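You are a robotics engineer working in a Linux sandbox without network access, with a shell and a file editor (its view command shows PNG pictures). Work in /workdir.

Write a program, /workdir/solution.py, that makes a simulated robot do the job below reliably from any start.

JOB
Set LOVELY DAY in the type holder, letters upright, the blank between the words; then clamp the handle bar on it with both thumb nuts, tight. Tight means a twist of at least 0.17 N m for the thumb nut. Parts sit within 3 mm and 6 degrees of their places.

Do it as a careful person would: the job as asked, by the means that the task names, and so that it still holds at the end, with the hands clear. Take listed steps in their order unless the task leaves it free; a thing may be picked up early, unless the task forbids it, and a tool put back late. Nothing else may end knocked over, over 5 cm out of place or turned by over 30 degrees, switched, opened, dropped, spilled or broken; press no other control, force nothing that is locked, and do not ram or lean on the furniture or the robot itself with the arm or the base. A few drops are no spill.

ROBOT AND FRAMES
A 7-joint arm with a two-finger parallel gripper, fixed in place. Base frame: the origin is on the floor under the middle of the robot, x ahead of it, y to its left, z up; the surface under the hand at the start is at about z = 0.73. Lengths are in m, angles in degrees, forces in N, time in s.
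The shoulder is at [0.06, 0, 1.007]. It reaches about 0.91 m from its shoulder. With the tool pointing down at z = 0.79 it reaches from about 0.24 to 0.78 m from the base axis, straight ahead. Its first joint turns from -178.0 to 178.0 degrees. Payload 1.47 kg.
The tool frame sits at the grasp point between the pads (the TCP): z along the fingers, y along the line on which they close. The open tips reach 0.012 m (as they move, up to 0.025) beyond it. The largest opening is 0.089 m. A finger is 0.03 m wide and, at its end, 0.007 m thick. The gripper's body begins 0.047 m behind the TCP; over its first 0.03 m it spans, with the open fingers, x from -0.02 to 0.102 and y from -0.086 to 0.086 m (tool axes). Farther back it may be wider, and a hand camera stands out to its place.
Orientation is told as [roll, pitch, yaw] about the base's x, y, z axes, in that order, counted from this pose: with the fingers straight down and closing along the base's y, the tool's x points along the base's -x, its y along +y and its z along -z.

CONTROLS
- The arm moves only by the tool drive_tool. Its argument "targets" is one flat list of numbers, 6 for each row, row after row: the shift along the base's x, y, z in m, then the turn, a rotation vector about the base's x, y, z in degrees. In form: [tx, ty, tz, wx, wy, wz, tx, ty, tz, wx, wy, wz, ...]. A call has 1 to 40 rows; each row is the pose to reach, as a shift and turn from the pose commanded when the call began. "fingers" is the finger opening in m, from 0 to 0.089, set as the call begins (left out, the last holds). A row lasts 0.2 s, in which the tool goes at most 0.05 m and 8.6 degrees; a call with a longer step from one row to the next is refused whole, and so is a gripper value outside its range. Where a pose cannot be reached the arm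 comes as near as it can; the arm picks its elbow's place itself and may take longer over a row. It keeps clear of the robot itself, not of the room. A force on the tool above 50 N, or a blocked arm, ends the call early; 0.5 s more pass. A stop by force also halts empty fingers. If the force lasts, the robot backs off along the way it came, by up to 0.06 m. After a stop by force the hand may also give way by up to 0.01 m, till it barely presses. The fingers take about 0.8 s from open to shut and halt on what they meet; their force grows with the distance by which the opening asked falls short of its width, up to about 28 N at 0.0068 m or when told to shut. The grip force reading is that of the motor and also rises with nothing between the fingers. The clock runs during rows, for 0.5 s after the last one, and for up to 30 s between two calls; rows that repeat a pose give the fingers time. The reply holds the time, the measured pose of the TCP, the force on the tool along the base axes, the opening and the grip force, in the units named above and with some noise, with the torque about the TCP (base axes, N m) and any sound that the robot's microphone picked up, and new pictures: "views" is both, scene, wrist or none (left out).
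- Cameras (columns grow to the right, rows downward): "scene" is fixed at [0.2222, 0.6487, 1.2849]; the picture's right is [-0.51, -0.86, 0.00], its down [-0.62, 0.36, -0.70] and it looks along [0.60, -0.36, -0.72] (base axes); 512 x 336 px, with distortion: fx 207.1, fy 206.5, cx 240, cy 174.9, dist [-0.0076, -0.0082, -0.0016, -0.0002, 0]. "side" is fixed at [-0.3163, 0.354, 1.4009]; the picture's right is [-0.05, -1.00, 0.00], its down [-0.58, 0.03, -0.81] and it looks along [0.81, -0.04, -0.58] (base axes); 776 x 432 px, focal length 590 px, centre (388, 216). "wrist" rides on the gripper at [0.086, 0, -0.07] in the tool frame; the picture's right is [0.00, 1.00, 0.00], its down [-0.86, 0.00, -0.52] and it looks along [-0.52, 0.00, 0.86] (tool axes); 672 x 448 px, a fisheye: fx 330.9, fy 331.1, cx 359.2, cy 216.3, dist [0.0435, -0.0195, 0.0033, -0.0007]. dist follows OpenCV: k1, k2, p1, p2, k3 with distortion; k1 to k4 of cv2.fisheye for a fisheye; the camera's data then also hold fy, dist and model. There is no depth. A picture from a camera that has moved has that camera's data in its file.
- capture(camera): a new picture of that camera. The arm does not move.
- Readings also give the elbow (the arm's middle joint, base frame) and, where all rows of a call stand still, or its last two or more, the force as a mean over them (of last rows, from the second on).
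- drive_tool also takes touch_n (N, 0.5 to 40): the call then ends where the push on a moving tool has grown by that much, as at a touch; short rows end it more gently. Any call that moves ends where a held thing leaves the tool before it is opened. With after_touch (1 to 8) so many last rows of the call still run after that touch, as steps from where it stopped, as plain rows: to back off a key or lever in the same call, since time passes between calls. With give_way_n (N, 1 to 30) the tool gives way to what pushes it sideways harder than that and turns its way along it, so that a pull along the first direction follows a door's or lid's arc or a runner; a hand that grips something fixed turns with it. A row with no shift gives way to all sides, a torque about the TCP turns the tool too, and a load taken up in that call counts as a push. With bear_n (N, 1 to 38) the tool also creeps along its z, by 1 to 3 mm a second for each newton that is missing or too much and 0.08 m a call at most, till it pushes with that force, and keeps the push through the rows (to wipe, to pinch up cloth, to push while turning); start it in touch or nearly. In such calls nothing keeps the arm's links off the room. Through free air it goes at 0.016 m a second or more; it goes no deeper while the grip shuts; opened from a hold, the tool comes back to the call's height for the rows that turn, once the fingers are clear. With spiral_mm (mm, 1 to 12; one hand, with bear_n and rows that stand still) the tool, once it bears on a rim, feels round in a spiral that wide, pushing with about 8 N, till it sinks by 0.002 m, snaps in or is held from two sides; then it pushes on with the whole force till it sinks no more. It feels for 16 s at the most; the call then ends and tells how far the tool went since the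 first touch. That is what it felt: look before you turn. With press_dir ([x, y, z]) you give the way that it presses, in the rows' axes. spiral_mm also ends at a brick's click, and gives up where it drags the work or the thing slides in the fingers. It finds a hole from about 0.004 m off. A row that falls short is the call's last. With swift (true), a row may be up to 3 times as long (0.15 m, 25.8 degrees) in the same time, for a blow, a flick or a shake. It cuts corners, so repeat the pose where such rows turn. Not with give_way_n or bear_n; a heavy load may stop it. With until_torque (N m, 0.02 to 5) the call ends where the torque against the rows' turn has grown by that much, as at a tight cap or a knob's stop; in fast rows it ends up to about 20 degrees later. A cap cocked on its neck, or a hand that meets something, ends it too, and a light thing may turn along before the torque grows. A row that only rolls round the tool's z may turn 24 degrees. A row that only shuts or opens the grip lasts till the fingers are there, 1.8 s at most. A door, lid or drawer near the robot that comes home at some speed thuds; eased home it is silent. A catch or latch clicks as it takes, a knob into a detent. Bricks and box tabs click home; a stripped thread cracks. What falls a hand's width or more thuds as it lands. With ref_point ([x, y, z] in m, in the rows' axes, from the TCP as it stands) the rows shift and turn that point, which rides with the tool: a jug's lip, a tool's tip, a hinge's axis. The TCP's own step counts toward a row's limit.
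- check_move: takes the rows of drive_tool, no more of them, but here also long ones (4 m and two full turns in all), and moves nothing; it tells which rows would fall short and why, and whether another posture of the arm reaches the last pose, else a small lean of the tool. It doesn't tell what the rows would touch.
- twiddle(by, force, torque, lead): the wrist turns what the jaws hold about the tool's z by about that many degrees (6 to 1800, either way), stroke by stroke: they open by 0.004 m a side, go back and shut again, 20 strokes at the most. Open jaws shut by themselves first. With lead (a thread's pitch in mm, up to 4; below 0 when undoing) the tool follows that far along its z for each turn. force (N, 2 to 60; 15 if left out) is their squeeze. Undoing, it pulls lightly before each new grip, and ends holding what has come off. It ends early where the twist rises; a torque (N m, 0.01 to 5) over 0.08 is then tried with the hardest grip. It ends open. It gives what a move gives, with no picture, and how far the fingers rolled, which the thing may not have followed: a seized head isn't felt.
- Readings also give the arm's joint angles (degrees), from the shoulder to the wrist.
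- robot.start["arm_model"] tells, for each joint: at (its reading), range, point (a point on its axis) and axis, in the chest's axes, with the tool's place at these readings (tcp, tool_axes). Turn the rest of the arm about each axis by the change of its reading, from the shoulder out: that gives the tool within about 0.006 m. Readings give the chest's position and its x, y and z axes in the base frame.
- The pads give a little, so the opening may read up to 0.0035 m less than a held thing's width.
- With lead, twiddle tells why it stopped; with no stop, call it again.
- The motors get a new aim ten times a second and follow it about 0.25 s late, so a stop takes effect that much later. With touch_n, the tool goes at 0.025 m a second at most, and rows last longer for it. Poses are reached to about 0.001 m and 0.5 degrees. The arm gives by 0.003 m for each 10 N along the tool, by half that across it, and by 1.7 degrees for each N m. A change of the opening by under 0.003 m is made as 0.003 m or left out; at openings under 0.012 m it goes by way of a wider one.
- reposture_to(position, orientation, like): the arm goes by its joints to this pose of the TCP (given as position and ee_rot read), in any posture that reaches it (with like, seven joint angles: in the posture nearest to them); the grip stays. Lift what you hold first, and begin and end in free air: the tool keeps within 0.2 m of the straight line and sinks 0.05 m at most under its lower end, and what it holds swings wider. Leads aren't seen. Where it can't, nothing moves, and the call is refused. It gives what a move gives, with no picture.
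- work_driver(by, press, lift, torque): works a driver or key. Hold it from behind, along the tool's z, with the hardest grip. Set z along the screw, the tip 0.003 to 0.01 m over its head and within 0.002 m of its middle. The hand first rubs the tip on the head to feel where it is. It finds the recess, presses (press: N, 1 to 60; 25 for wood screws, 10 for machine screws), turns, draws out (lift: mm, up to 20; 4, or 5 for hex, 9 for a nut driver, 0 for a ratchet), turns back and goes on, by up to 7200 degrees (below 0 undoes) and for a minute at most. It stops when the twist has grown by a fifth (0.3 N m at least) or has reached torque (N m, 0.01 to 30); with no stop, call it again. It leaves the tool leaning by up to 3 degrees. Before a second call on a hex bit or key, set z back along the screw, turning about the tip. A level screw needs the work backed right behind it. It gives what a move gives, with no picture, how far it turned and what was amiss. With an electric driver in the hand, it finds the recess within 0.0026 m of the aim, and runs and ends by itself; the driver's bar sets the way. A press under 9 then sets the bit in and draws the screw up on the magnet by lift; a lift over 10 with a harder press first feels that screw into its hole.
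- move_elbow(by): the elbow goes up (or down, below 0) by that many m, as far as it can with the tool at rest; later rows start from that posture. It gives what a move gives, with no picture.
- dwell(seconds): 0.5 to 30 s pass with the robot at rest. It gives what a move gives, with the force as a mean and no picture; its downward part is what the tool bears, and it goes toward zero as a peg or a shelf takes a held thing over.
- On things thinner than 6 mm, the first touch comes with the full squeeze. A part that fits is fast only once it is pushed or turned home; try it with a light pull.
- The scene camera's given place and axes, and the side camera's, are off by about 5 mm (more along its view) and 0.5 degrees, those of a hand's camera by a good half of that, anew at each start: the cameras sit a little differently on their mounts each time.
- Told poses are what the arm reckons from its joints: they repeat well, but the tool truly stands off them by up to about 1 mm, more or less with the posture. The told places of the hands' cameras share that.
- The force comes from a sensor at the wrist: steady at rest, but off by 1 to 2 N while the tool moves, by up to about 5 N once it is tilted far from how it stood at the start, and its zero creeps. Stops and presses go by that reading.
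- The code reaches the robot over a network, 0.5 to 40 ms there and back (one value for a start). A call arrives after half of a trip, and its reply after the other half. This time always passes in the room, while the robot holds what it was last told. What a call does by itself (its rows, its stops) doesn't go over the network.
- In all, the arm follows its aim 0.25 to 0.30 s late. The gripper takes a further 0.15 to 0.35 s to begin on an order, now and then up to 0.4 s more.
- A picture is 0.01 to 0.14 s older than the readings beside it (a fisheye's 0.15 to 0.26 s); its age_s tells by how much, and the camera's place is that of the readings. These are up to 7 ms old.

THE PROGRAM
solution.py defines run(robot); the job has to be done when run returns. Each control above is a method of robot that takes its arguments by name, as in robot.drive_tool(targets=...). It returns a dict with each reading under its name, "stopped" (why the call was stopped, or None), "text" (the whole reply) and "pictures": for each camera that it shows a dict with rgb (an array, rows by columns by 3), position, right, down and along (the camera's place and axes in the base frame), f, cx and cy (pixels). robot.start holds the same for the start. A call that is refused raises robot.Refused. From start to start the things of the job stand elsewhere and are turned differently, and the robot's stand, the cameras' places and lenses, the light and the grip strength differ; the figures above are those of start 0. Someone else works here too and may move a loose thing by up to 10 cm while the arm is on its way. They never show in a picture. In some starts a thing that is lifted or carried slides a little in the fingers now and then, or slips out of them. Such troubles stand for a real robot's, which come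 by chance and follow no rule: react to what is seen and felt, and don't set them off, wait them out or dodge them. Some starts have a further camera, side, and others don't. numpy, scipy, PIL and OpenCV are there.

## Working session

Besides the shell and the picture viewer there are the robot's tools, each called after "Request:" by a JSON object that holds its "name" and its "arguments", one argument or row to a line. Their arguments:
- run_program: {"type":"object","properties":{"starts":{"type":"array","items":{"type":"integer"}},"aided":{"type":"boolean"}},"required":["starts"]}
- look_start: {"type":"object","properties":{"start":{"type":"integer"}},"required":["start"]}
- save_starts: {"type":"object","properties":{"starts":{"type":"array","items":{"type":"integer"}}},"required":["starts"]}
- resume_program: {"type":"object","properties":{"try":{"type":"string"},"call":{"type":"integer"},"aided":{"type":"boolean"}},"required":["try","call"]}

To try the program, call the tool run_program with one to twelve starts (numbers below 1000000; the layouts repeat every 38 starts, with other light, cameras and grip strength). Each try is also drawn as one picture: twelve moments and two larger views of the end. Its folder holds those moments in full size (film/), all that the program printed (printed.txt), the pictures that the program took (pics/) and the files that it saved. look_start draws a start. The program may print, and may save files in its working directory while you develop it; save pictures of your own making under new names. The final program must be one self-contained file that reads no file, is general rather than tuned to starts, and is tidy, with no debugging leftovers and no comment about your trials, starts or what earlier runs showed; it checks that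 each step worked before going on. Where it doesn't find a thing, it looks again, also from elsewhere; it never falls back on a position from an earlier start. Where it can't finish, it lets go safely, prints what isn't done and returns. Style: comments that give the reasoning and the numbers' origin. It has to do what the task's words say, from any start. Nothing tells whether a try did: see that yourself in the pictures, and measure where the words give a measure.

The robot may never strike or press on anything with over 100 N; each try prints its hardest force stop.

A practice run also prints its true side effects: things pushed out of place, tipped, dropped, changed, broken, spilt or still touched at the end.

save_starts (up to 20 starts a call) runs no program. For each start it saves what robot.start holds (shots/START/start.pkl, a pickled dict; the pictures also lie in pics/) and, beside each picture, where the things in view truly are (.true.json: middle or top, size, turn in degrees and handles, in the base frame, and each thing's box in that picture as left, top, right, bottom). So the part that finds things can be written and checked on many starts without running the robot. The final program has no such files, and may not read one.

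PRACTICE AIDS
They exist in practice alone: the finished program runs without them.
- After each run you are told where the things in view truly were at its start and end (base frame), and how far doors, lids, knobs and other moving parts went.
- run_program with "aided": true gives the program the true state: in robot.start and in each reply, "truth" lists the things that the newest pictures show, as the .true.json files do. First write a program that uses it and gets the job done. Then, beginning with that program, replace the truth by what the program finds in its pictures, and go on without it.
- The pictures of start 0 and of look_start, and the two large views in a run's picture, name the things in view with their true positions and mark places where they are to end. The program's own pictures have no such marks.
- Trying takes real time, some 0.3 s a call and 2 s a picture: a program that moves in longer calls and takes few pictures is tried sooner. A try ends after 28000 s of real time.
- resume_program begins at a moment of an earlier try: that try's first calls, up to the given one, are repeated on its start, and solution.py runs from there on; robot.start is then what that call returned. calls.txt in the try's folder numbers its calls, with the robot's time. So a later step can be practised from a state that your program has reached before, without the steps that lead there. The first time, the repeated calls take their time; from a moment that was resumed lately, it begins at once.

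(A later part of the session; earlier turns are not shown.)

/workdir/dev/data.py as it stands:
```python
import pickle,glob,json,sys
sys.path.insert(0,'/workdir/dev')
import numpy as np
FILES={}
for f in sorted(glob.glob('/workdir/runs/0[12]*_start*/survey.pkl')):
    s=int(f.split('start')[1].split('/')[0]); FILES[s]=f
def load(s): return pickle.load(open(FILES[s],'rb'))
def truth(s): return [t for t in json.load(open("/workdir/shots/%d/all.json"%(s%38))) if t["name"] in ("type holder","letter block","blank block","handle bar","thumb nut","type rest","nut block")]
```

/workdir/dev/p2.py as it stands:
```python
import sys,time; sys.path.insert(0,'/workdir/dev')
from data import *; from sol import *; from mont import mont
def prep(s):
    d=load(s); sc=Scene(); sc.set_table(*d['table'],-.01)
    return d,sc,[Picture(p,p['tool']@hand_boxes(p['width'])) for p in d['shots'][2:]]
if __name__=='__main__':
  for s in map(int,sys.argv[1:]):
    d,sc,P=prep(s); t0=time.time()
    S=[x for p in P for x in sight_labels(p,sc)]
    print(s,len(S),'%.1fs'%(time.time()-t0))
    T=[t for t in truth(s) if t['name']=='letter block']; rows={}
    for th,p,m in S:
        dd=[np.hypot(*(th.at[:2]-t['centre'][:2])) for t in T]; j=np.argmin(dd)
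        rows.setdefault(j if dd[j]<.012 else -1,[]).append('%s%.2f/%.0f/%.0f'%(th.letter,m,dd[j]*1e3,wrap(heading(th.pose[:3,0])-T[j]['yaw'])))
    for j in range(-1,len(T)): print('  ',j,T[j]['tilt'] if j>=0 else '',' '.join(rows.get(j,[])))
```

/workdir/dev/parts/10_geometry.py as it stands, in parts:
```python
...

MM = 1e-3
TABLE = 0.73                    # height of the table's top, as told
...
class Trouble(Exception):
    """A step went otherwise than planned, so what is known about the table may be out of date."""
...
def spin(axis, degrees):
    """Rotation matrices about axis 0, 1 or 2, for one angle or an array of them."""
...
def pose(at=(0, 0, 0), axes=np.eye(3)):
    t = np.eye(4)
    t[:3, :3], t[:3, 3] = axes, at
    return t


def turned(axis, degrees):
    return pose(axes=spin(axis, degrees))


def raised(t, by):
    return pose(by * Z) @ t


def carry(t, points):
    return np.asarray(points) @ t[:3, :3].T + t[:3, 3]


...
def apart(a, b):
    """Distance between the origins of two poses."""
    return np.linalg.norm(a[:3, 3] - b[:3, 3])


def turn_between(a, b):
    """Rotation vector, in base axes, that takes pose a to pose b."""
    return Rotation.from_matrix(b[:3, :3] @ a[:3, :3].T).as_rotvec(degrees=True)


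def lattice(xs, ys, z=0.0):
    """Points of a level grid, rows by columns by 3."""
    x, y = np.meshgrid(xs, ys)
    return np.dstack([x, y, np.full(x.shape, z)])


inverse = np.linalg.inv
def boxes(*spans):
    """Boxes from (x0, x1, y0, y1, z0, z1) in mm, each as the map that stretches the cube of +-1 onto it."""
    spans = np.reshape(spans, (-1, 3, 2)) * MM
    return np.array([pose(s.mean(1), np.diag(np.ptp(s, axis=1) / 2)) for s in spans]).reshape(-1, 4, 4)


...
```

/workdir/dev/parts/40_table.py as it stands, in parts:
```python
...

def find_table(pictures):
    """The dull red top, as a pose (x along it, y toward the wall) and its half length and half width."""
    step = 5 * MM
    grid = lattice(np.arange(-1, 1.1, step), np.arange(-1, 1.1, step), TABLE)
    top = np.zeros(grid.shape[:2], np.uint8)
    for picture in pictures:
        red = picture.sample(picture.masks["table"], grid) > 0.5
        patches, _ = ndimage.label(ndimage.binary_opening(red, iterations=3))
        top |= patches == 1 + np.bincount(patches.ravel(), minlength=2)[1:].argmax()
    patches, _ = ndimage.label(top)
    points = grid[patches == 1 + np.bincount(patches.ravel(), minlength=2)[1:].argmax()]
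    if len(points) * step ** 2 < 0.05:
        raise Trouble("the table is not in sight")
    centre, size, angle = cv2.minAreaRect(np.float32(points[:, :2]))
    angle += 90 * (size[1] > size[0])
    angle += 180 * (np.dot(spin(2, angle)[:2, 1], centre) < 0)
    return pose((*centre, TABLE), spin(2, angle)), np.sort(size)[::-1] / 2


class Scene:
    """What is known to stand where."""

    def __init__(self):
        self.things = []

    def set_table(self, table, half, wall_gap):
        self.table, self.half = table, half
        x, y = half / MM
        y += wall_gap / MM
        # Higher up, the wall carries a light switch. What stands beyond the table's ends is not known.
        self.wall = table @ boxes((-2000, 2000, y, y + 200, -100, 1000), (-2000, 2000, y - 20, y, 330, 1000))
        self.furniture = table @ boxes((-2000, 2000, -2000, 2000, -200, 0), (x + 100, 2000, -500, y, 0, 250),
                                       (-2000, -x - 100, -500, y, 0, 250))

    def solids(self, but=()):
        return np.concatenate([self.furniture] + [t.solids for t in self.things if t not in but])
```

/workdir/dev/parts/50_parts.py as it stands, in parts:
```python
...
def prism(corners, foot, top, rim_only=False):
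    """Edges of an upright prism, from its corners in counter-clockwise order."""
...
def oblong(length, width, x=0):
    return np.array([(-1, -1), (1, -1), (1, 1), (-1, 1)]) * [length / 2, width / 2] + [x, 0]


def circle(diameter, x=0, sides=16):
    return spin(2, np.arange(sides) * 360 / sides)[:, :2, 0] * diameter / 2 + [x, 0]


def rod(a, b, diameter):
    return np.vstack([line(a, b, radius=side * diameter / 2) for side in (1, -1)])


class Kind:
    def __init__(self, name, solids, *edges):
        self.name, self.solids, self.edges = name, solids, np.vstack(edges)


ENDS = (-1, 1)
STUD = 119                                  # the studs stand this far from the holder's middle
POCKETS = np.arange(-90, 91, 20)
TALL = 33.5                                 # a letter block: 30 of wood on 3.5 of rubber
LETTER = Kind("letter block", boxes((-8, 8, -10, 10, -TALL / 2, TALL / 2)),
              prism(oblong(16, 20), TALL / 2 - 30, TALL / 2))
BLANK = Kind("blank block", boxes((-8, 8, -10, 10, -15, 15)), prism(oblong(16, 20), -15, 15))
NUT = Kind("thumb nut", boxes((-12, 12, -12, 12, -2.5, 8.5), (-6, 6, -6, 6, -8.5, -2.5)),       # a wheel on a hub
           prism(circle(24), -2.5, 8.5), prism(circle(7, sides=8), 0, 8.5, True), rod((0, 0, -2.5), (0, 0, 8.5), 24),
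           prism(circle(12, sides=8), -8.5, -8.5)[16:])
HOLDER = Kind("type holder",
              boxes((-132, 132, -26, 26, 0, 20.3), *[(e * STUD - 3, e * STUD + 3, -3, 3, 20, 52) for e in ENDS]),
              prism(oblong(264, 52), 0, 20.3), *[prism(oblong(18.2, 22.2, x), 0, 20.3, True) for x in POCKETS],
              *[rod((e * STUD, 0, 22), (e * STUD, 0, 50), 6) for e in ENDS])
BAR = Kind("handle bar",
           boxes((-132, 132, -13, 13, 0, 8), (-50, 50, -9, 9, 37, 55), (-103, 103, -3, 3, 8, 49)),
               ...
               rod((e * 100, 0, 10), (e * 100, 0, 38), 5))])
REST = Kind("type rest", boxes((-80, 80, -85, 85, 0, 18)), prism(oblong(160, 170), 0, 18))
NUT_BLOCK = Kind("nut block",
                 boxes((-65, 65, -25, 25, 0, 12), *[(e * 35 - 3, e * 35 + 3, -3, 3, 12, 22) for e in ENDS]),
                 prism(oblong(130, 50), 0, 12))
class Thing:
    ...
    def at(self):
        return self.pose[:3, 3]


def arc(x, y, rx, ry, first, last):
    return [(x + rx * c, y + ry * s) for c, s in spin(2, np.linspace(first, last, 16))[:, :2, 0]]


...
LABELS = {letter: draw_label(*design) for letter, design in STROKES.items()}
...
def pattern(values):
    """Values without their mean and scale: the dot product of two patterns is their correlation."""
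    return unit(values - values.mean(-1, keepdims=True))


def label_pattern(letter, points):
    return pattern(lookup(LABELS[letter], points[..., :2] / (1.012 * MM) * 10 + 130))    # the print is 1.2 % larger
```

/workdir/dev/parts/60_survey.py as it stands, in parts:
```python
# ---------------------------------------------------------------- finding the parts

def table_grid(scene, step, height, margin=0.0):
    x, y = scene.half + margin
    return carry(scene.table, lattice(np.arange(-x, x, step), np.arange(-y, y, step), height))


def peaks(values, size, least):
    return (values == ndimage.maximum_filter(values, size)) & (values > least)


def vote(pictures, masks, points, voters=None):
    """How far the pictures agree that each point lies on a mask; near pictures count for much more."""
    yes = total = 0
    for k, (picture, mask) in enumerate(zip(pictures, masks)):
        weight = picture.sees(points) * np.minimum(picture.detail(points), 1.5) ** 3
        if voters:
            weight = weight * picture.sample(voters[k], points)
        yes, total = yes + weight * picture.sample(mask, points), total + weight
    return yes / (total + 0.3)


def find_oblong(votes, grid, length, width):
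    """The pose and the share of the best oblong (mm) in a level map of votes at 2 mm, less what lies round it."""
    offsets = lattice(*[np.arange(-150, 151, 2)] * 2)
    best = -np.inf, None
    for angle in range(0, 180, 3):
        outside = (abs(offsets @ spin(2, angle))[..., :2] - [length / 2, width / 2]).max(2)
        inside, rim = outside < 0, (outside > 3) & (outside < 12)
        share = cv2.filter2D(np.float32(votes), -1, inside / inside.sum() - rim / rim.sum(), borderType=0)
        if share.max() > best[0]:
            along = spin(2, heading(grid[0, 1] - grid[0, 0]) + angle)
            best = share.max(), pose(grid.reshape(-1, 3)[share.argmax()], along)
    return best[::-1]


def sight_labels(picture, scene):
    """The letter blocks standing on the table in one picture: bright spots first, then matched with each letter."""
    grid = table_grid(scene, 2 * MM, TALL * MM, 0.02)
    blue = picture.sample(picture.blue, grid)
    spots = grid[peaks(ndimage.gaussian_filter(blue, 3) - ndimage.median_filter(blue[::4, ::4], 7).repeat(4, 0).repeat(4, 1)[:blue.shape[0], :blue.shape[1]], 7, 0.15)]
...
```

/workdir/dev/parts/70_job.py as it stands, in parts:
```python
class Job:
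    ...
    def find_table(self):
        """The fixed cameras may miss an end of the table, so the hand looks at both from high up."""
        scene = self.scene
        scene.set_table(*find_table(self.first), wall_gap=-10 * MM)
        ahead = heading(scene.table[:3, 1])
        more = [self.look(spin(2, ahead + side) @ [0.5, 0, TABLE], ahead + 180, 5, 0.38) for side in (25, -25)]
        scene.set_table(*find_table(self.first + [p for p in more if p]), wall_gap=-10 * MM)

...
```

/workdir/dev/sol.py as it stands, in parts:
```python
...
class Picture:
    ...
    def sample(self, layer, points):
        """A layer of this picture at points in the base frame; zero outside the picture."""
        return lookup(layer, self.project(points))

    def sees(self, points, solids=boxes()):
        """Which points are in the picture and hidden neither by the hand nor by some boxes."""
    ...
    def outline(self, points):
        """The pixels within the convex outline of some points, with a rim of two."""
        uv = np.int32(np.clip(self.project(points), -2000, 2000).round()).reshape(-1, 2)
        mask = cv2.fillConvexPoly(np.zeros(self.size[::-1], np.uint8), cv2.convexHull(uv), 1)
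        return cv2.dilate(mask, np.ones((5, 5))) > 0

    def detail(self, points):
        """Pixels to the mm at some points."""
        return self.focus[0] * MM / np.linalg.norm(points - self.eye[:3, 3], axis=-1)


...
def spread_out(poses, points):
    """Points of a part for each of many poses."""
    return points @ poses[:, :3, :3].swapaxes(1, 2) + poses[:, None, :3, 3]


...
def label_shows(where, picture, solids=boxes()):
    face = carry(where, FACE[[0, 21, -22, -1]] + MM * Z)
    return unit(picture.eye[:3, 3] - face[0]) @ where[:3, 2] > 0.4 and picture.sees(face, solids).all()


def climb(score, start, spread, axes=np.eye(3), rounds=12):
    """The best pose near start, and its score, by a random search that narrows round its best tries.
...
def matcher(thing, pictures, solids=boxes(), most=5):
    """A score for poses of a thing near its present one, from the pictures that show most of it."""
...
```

```bash
cd /workdir/dev; export OMP_NUM_THREADS=1 OPENBLAS_NUM_THREADS=1
python3 - <<'E'
p='/workdir/dev/parts/50_parts.py'; s=open(p).read()
a=s.index('NUT = Kind'); b=s.index('HOLDER = Kind')
s=s[:a]+'''NUT = Kind("thumb nut", boxes((-12, 12, -12, 12, -3.2, 8.5), (-6, 6, -6, 6, -8.5, -3.2)),       # a wheel on a hub
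           prism(circle(24.7), -3.2, 8.5), rod((0, 0, -3.2), (0, 0, 8.5), 24.7),
           prism(circle(6.8, sides=8), 0, 8.5, True), prism(circle(12, sides=8), -8.5, -8.5)[16:])
'''+s[b:]
a=s.index('BAR = Kind'); b=s.index('REST = Kind')
s=s[:a]+'''GRIP = pose((0, 0, 45.7 * MM))              # the middle of the bar's grip
BAR = Kind("handle bar",
           boxes((-132, 132, -13, 13, 0, 8), (-51, 51, -9, 9, 37, 55), (-103, 103, -3, 3, 8, 49)),
           prism(oblong(264, 26), 0, 7.5, True), rod((-51, 0, 45.7), (51, 0, 45.7), 18),
           placed(GRIP @ turned(1, 90), prism(circle(18, sides=8), -51, 51)),
           *[edges for e in ENDS for edges in (
               prism(circle(7.4, e * STUD, 8), 0, 7.5, True), rod((e * 53, 0, 45.7), (e * 92, 0, 45.7), 5),
               rod((e * 100, 0, 10), (e * 100, 0, 38), 5))])
'''+s[b:]
s=s.replace('''class Kind:''','''def placed(where, edges):
    vectors = edges[:, :12].reshape(-1, 4, 3) @ where[:3, :3].T
    vectors[:, 0] += where[:3, 3]
    return np.c_[vectors.reshape(-1, 12), edges[:, 12]]


class Kind:''')
open(p,'w').write(s)

open('/workdir/dev/parts/60_survey.py','w').write('''# ---------------------------------------------------------------- finding the parts

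def table_grid(scene, step, height, margin=0.0):
    x, y = scene.half + margin
    return carry(scene.table, lattice(np.arange(-x, x, step), np.arange(-y, y, step), height))


def vote(pictures, masks, points, solids=boxes(), says=None):
    """How far the pictures agree that each point lies on a mask; near pictures count for much more."""
    yes = total = np.zeros(points.shape[:-1])
    for picture, mask in zip(pictures, masks):
        weight = picture.sees(points, solids) * np.minimum(picture.detail(points), 1.5) ** 3
        weight = weight * says(picture, points) if says else weight
        yes, total = yes + weight * picture.sample(mask, points), total + weight
    return yes / (total + 0.3)


def masks_of(pictures, *materials):
    return [np.any([picture.masks[material] for material in materials], 0) for picture in pictures]


def sight_labels(picture, scene):
    """The letter blocks standing on the table in one picture: bright spots first, then matched with each letter."""
    grid = table_grid(scene, 2 * MM, TALL * MM, 0.02)
    blue = picture.sample(picture.blue, grid)
    bright = ndimage.gaussian_filter(blue, 3)
    spots = grid[(bright == ndimage.maximum_filter(bright, 7)) & (bright > ndimage.grey_opening(bright, 17) + 0.15)]
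    spots = spots[picture.sees(spots) & (picture.detail(spots) > 1)]
    disc = lattice(np.arange(-12, 13), np.arange(-12, 13)).reshape(-1, 3) * MM
    disc = disc[np.linalg.norm(disc, axis=1) < 12 * MM]
    shifts = lattice(np.arange(-4, 5), np.arange(-4, 5)).reshape(-1, 1, 3) * MM
    turns = spin(2, np.arange(0, 360, 10))
    patterns = np.array([label_pattern(letter, disc @ turns) for letter in LABELS])
    found = []
    for spot in spots:
        likeness = patterns @ pattern(picture.sample(picture.ink, spot + shifts + disc)).T
        letter, turn, shift = np.unravel_index(likeness.argmax(), likeness.shape)
        thing = Thing(LETTER, pose(spot + shifts[shift, 0] - TALL / 2 * MM * Z, turns[turn]), list(LABELS)[letter])
        if likeness.max() > 0.6 and label_shows(thing.pose, picture):
            thing.pose, match = climb(matcher(thing, [picture]), thing.pose, [0.5, 0.5, 0, 0, 0, 4], rounds=7)
            if match > 0.8:
                found.append((match, thing, picture))
    return found


def group_labels(pictures, scene):
    """The sightings (thing, picture) of each standing letter block, the best one first."""
    groups = []
    for _, thing, picture in sorted((s for p in pictures for s in sight_labels(p, scene)), key=lambda s: -s[0]):
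        near = [g for g in groups if apart(g[0][0].pose, thing.pose) < 15 * MM]
        if not near:
            groups.append([(thing, picture)])
        elif np.linalg.norm(turn_between(near[0][0][0].pose, thing.pose)) < 10:
            near[0].append((thing, picture))
    return groups


def calibrate(groups):
    """How the camera sits askew on its mount: the pose that makes all sightings of each label agree."""
    def askew(x):
        return pose(x[:3] * MM, Rotation.from_rotvec(x[3:], degrees=True).as_matrix())

    def misfit(x):
        out = [x / [3, 3, 3, 0.3, 0.3, 0.3] * 0.2]          # the told doubts, against 0.2 mm for a sighting
        for sightings in groups:
            eyes = np.array([p.told @ askew(x) for _, p in sightings])
            rays = np.array([eye[:3, :3] @ carry(inverse(p.eye), t.at + TALL / 2 * MM * Z)
                             for eye, (t, p) in zip(eyes, sightings)])
            spots = eyes[:, :3, 3] + rays * ((TABLE + TALL * MM - eyes[:, 2, 3]) / rays[:, 2])[:, None]
            out.append((spots - spots.mean(0))[:, :2].ravel() / MM)
        return np.concatenate(out)
    return askew(least_squares(misfit, np.zeros(6), loss="soft_l1", f_scale=0.4).x)


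def read_label(thing, pictures, solids=boxes()):
    """Gives a letter block the letter, and the one of its two headings, that its label matches best."""
    pictures = [p for p in pictures if label_shows(thing.pose, p, solids)]
    fits = []
    for letter, turn in itertools.product(LABELS, (0, 180)):
        guess = Thing(LETTER, thing.pose @ turned(2, turn), letter)
        score = matcher(guess, pictures, most=3)
        fits.append((score(guess.pose[None])[0], score, guess))
    fits = [(*climb(score, guess.pose, [0.5, 0.5, 0, 0, 0, 2], guess.pose[:3, :3], rounds=6), guess.letter)
            for _, score, guess in sorted(fits, key=lambda fit: -fit[0])[:3]]
    where, match, letter = max(fits, key=lambda fit: fit[1])
    thing.pose, thing.letter = (where, letter) if match > 0.7 else (thing.pose, None)


def find_oblong(scene, pictures, material, length, width, height):
    """The pose of the level oblong (mm) that a material fills best, and how much better than its rim."""
    grid = table_grid(scene, 2 * MM, height * MM)
    votes = np.float32(vote(pictures, masks_of(pictures, material), grid))
    offsets = lattice(*[np.arange(-150, 151, 2)] * 2)
    fits = []
    for angle in range(0, 180, 3):
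        outside = (abs(offsets @ spin(2, angle))[..., :2] - [length / 2, width / 2]).max(2)
        inside, rim = outside < 0, (outside > 3) & (outside < 12)
        share = cv2.filter2D(votes, -1, inside / inside.sum() - rim / rim.sum(), borderType=cv2.BORDER_CONSTANT)
        fits.append((pose(grid.reshape(-1, 3)[share.argmax()], scene.table[:3, :3] @ spin(2, angle)), share.max()))
    return max(fits, key=lambda fit: fit[1])


def find_long_parts(scene, pictures):
    """Holder, type rest and nut block by their tops; the bar by its grip, on the table or on the holder."""
    things = []
    for kind, material, length, width, heights in ((HOLDER, "slate", 264, 52, [20]), (REST, "brown", 160, 170, [18]),
                                                   (NUT_BLOCK, "wood", 130, 50, [12]),
                                                   (BAR, "brown", 100, 18, [46, 46 + MOUNTED])):
        where, share = max((find_oblong(scene, pictures, material, length, width, h) for h in heights),
                           key=lambda fit: fit[1])
        if share > 0.25:
            thing = Thing(kind, raised(where, -heights[0] * MM))
            thing.pose, _ = climb(matcher(thing, pictures), thing.pose, [1.5, 1.5, 0, 0, 0, 1.2])
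            things.append(thing)
    return things


ATTITUDES = np.array([np.eye(3), spin(0, 180), spin(0, 90), spin(1, 90)])    # on either end, on either side


def fit_loose(kind, seed, pictures, masks, solids):
    """The pose of a nut or of a block's wood near a seed, and its match. Many poses are drawn by lot; those
    that lie best within the outlines in all pictures are judged by their edges and improved."""
    steps = np.arange(-30, 31, 2) * MM
    hull = vote(pictures, masks, seed + np.stack(np.meshgrid(steps, steps, steps, indexing="ij"), 3))
    score = matcher(Thing(kind, pose(seed)), pictures, solids)
    dice, count, fits = np.random.default_rng(0), 20000, []
    for leaning in (False, True):
        tries = np.tile(np.eye(4), (count, 1, 1))
        tries[:, :3, 3] = seed + dice.normal(0, [3, 3, 6], (count, 3)) * MM
        tries[:, :3, :3] = (Rotation.random(count, dice).as_matrix() if leaning else
                            spin(2, dice.uniform(0, 360, count)) @ dice.choice(ATTITUDES, count))
        points = spread_out(tries, 0.93 * kind.edges[::4, :3])
        inside = ndimage.map_coordinates(hull, ((points - seed) / MM / 2 + 15).T, order=0).mean(0)
        tries = tries[np.argsort((points[..., 2].min(1) < TABLE - MM) - inside)[:1000]]
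        spread = np.array([1, 1, 1, 5 * leaning, 5 * leaning, 5])
        rough = [climb(score, t, spread, rounds=5) for t in tries[np.argsort(-score(tries))[:6]]]
        fits.append(climb(score, max(rough, key=lambda fit: fit[1])[0], spread / 2))
    return fits[int(fits[1][1] > fits[0][1] + 0.03)]        # more freedom always fits a little better


def name_block(wood, pictures, solids):
    """A letter block has its label on one end of the wood and its rubber on the other; the blank has neither."""
    solids = np.concatenate([solids, wood @ BLANK.solids])
    label = np.c_[oblong(12, 16), np.full(4, 15.5)] * MM
    rubber = np.c_[np.vstack([oblong(12, 16), oblong(6, 17), oblong(13, 8)]), np.full(12, -17)] * MM
    ends = [wood, wood @ turned(0, 180)]
    signs = [vote(pictures, masks_of(pictures, "white"), carry(end, label), solids).mean()
             + 2 * vote(pictures, masks_of(pictures, "rubber"), carry(end, rubber), solids).mean() for end in ends]
    if max(signs) < 0.25:
        return Thing(BLANK, max(ends, key=lambda end: end[2, 2]))
    thing = Thing(LETTER, ends[np.argmax(signs)] @ pose((0, 0, (15 - TALL / 2) * MM)))
    if thing.upright:
        read_label(thing, pictures)
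    return thing


def find_loose(scene, pictures, things, kind, material, count):
    """Adds the nuts or blocks that stand wherever the pictures agree on their material and nothing known explains it."""
    def says(picture, points):
        eye = picture.eye[:3, 3]
        behind = eye + (points - eye) * ((TABLE - eye[2]) / (points[..., 2:] - eye[2]))
        known = picture.masks["white"].copy()
        for thing in things:
            if thing.kind in ((NUT,) if kind is NUT else (NUT, LETTER, BLANK, NUT_BLOCK)):
                known |= picture.outline(carry(thing.pose, thing.kind.edges[:, :3]))
        # The floor is yellow too, so a point that has no table behind it tells nothing, unless it is on a stud.
        on_table = (abs(carry(inverse(scene.table), behind)[..., :2]) < scene.half).all(-1)
        return (on_table | (points[..., 2] > TABLE + 50 * MM)) * picture.sample(~known, points)

    grid = np.array([table_grid(scene, 3 * MM, h * MM) for h in (8, 15, 22, 29, 58)])
    worth = np.ones(grid.shape[:3], bool)
    worth[-1] = False
    for holder in (t for t in things if t.kind is HOLDER and kind is NUT):
        worth[-1] = np.linalg.norm(abs(carry(inverse(holder.pose), grid[-1])[..., :2]) - [STUD * MM, 0], axis=2) < 0.02
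    masks = masks_of(pictures, material)
    outlines = masks if kind is NUT else masks_of(pictures, material, "rubber", "white")
    for _ in range(count + 2):
        votes = np.zeros(worth.shape)
        votes[worth] = vote(pictures, masks, grid[worth], says=says)
        worth &= votes > 0.15
        votes = ndimage.gaussian_filter(votes, (0, 2, 2))
        if not count or votes.max() < 0.35:
            break
        seed = grid.reshape(-1, 3)[votes.argmax()]
        solids = np.concatenate([boxes()] + [t.solids for t in things])
        where, match = fit_loose(kind, seed, pictures, outlines, solids)
        if match > 0.42 and all(apart(where, t.pose) > 12 * MM for t in things if t.kind in (NUT, LETTER, BLANK)):
            things.append(Thing(NUT, where) if kind is NUT else name_block(where, pictures, solids))
            count -= 1
        else:
            worth &= np.linalg.norm(grid - seed, axis=3) > 15 * MM


def find_things(scene, pictures):
    things = find_long_parts(scene, pictures)
    for sightings in group_labels(pictures, scene):
        things.append(sightings[0][0])
        read_label(things[-1], [picture for _, picture in sightings])
    find_loose(scene, pictures, things, NUT, "brass", 2)
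    find_loose(scene, pictures, things, BLANK, "wood", len(WORDS) - sum(t.kind is LETTER for t in things))
    return things


''')
p='/workdir/dev/parts/50_parts.py'; s=open(p).read()
s=s.replace('''POCKETS = np''','''MOUNTED = 35                                # height of the bar's plate when it lies on the letters
POCKETS = np''')
s=s.replace('''        return self.pose[:3, 3]
''','''        return self.pose[:3, 3]

    @property
    def upright(self):
        return self.pose[2, 2] > np.cos(np.radians(6))
''')
open(p,'w').write(s)
p='/workdir/dev/parts/10_geometry.py'; s=open(p).read()
s=s.replace('''MM = 1e-3''','''WORDS = "LOVELY DAY"
MM = 1e-3''')
open(p,'w').write(s)
p='/workdir/dev/parts/40_table.py'; s=open(p).read()
a=s.index('def find_table'); b=s.index('class Scene')
s=s[:a]+'''def largest_patch(mask):
    patches, _ = ndimage.label(ndimage.binary_opening(mask, iterations=3))
    return patches == 1 + np.bincount(patches.ravel(), minlength=2)[1:].argmax()


def table_round(points):
    """The table's top round some points: a pose (x along it, y toward the wall), half length and half width."""
    if len(points) < 2000:
        raise Trouble("the table is not in sight")
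    centre, size, angle = cv2.minAreaRect(np.float32(points[:, :2]))
    angle += 90 * (size[1] > size[0])
    angle += 180 * (np.dot(spin(2, angle)[:2, 1], centre) < 0)
    return pose((*centre, TABLE), spin(2, angle)), np.sort(size)[::-1] / 2


def guess_table(pictures):
    """A first idea of the table, from all that any picture shows of it."""
    grid = lattice(*[np.arange(-1, 1.1, 5 * MM)] * 2, TABLE)
    tops = [largest_patch(picture.sample(picture.masks["table"], grid) > 0.5) for picture in pictures]
    return table_round(grid[largest_patch(np.any(tops, 0))])


'''+s[b:]
open(p,'w').write(s)
E
sed -i 's/\*find_table(/*guess_table(/' parts/70_job.py
sh build.sh
cat > p13.py <<'E'
from p2 import *
import multiprocessing as mp
np.set_printoptions(precision=1,suppress=True,linewidth=200)
def compare(things,T):
    out=''; T=list(T); worst=0
    for th in things:
        c=[t for t in T if t['name']==th.kind.name]
        if not c:
            if th.kind not in (REST,NUT_BLOCK): out+=' EXTRA %s %s'%(th.kind.name,th.at*1e3)
            continue
        t=min(c,key=lambda t:np.hypot(*(th.at[:2]-t['centre'][:2]))); e=(th.at-t['centre'])*1e3
        tilt=np.degrees(np.arccos(np.clip(th.pose[2,2],-1,1)))
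        if th.kind not in (LETTER,BLANK,NUT): e[2]=0
        worst=max(worst,abs(e).max())
        if abs(e).max()>2.5 or abs(tilt-t['tilt'])>4 or t['tilt']: out+=' [%s %s tilt %.0f/%d]'%(th.kind.name,e,tilt,t['tilt'])
        T.remove(t)
    for t in T: out+=' MISSED %s %s'%(t['name'],t['centre'])
    return '%s worst %.1f'%(''.join(sorted(t.letter or '?' for t in things if t.kind is LETTER)),worst)+out
def one(s):
    d,sc,P=prep(s); t0=time.time()
    for k in range(2):
        A=calibrate(group_labels(P,sc))
        for p in P: p.eye=p.told@A
    g=table_grid(sc,.002,0,.06); sc.set_table(*table_round(g[largest_patch(vote(P,masks_of(P,'table'),g)>.5)]),.013)
    things=find_things(sc,P)
    pickle.dump((A,sc.table,sc.half,[(t.kind.name,t.pose,t.letter) for t in things]),open('cache/all%d.pkl'%s,'wb'))
    return '%d %.0fs n=%d '%(s,time.time()-t0,len(things))+compare(things,truth(s))
if __name__=='__main__':
    with mp.Pool(2) as p:
        for r in p.imap(one,[int(a) for a in sys.argv[1:]] or sorted(FILES)): print(r,flush=True)
E
python3 p13.py
```

```text
38 34s n=16 ADELLOVYY worst 1.4
39 35s n=16 ADELLOVYY worst 2.0
40 27s n=16 ADELLOVYY worst 1.4
41 28s n=16 ADELLOVYY worst 1.6
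42 32s n=16 ADELLOVYY worst 1.2
43 32s n=16 ADELLOVYY worst 2.4
44 33s n=16 ADELLOVYY worst 1.3
45 31s n=16 ??ELLOVYY worst 1.6 [letter block [ 0.9  1.1 -0.3] tilt 90/90] [letter block [0.5 0.8 0. ] tilt 90/90]
46 33s n=16 ADELLOVYY worst 2.3
47 30s n=16 ADELLOVYY worst 1.1
48 37s n=16 ADELLOVYY worst 1.1 [thumb nut [-0.7 -0.1 -0.3] tilt 90/90]
49 35s n=16 ADELLOVYY worst 0.8
50 27s n=16 ADELLOVYY worst 1.5
51 30s n=16 ?ADELLOVY worst 1.1 [letter block [-0.8  0.3  1. ] tilt 90/90]
52 29s n=16 ?ADELOVYY worst 1.4 [letter block [-0.8  0.7  0.1] tilt 90/90]
53 28s n=16 ADELLOVYY worst 1.1 [blank block [-0.4 -0.   0.6] tilt 90/90]
58 38s n=16 ?ADELOVYY worst 1.4 [letter block [-1.   1.  -0.4] tilt 90/90]
59 36s n=16 ?DELLOVYY worst 1.3 [letter block [-0.1 -0.1  0.6] tilt 90/90]
62 31s n=16 ADELLOVYY worst 0.9
63 31s n=16 ?ADELLOVY worst 1.4 [letter block [0.8 0.4 0.1] tilt 90/90]
64 32s n=16 ADELLOVYY worst 1.2
68 33s n=16 ?ADLLOVYY worst 1.7 [letter block [ 0.6 -0.   1.7] tilt 90/90]
70 27s n=16 ADELLOVYY worst 1.4
71 31s n=16 ?ADELOVYY worst 1.0 [letter block [0.5 0.4 0.9] tilt 48/46]
73 30s n=16 ?DELLOVYY worst 1.7 [letter block [-0.2 -1.3  0. ] tilt 90/90]
74 29s n=16 ADELLOVYY worst 1.1
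76 37s n=16 ADELLOVYY worst 1.3
```

```bash
cd /workdir/dev
python3 - <<'E'
from data import *
W=json.load(open('walls.json')); o=[]
for s in range(38):
    n,b=W[str(s)]; wall=round((b+.02)/.05)*.05; nv=np.array([np.cos(np.radians(n)),np.sin(np.radians(n))])
    h=[t for t in truth(s) if t['name']=='type holder'][0]; c=np.array(h['centre'][:2])
    w=lambda a:(a+180)%360-180
    o.append('%d: rel wall %d, rel robot %d, d %d r %d'%(s,w(h['yaw']-n),w(h['yaw']-np.degrees(np.arctan2(c[1],c[0]))),(wall-c@nv)*1e3,np.hypot(*c)*1e3))
print(' | '.join(o))
E
cat ../runs/016_start4/printed.txt | cut -c1-200 | head -50
```

```text
0: rel wall 95, rel robot 99, d 52 r 750 | 1: rel wall -90, rel robot -66, d 246 r 603 | 2: rel wall -90, rel robot -68, d 235 r 605 | 3: rel wall 129, rel robot 147, d 282 r 440 | 4: rel wall -85, rel robot -37, d 354 r 516 | 5: rel wall -89, rel robot -75, d 221 r 647 | 6: rel wall -91, rel robot -68, d 239 r 553 | 7: rel wall -42, rel robot -25, d 314 r 403 | 8: rel wall 88, rel robot 75, d 367 r 443 | 9: rel wall 0, rel robot 1, d 280 r 519 | 10: rel wall -139, rel robot -126, d 289 r 574 | 11: rel wall -94, rel robot -75, d 253 r 523 | 12: rel wall 87, rel robot 95, d 222 r 584 | 13: rel wall -90, rel robot -74, d 235 r 636 | 14: rel wall -96, rel robot -71, d 195 r 664 | 15: rel wall -90, rel robot -70, d 264 r 566 | 16: rel wall -138, rel robot -136, d 306 r 493 | 17: rel wall 143, rel robot 174, d 312 r 568 | 18: rel wall -93, rel robot -71, d 223 r 566 | 19: rel wall -87, rel robot -66, d 242 r 594 | 20: rel wall -97, rel robot -79, d 261 r 460 | 21: rel wall -44, rel robot -36, d 285 r 518 | 22: rel wall 156, rel robot -165, d 296 r 577 | 23: rel wall -89, rel robot -64, d 228 r 628 | 24: rel wall -21, rel robot 0, d 301 r 424 | 25: rel wall 47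, rel robot 55, d 304 r 501 | 26: rel wall -88, rel robot -49, d 368 r 550 | 27: rel wall 99, rel robot 114, d 372 r 442 | 28: rel wall -90, rel robot -76, d 242 r 470 | 29: rel wall 85, rel robot 85, d 381 r 418 | 30: rel wall -96, rel robot -66, d 270 r 606 | 31: rel wall -102, rel robot -90, d 239 r 571 | 32: rel wall 175, rel robot -152, d 296 r 536 | 33: rel wall -90, rel robot -79, d 234 r 626 | 34: rel wall 116, rel robot 133, d 306 r 464 | 35: rel wall -15, rel robot 2, d 289 r 588 | 36: rel wall 91, rel robot 143, d 366 r 626 | 37: rel wall 179, rel robot -166, d 285 r 428
16 -0.02 | 32 -0.03 | 48 -0.02 | 64 -0.02 | 80 -0.02 | 96 -0.02 | 112 -0.02 | 128 -0.02 | 144 -0.01 | 160 0.03 | 176 0.03 | 192 0.02 | 208 -0.01 | 224 0.03 | 240 0.08 | 
-1 360.0 [('t', [0.383, 0.345, 0.756], 5.0, 0), ('h', [0.384, 0.346, 0.792], -174.0, 0), ('t', [0.266, 0.334, 0.781], 94.0, 0)]
12 0.04 | 24 0.04 | 36 0.04 | 48 0.02 | 60 0.04 | 72 0.04 | 84 0.04 | 96 0.04 | 108 0.05 | 120 0.04 | 132 0.06 | 144 0.05 | 156 0.09 | 168 0.10 | 180 0.09 | 192 0.13 | 
1 396.1 [('t', [0.384, 0.345, 0.756], 5.0, 0), ('h', [0.384, 0.345, 0.792], -175.0, 0), ('t', [0.501, 0.357, 0.781], 58.0, 0), ('t', [0.266, 0.334, 0.781], 94.0, 0)]
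6 0.32 | 
-1 404.8 [('t', [0.384, 0.345, 0.756], 5.0, 0), ('h', [0.384, 0.345, 0.792], -175.0, 0), ('t', [0.266, 0.334, 0.781], 94.0, 0)]
6 0.13 | 12 0.12 | 18 0.13 | 24 0.13 | 30 0.12 | 36 0.12 | 42 0.13 | 48 0.13 | 54 0.15 | 60 0.15 | 66 0.16 | 72 0.14 | 78 0.17 | 84 0.18 | 90 0.17 | 96 0.19 | 102 0.18 | 108 0.21 | 114 0.20 | 120 0.24
1 453.3 [('t', [0.384, 0.345, 0.756], 5.0, 0), ('h', [0.384, 0.345, 0.792], -175.0, 0), ('t', [0.501, 0.356, 0.781], -97.0, 0), ('t', [0.266, 0.334, 0.781], 94.0, 0)]
```

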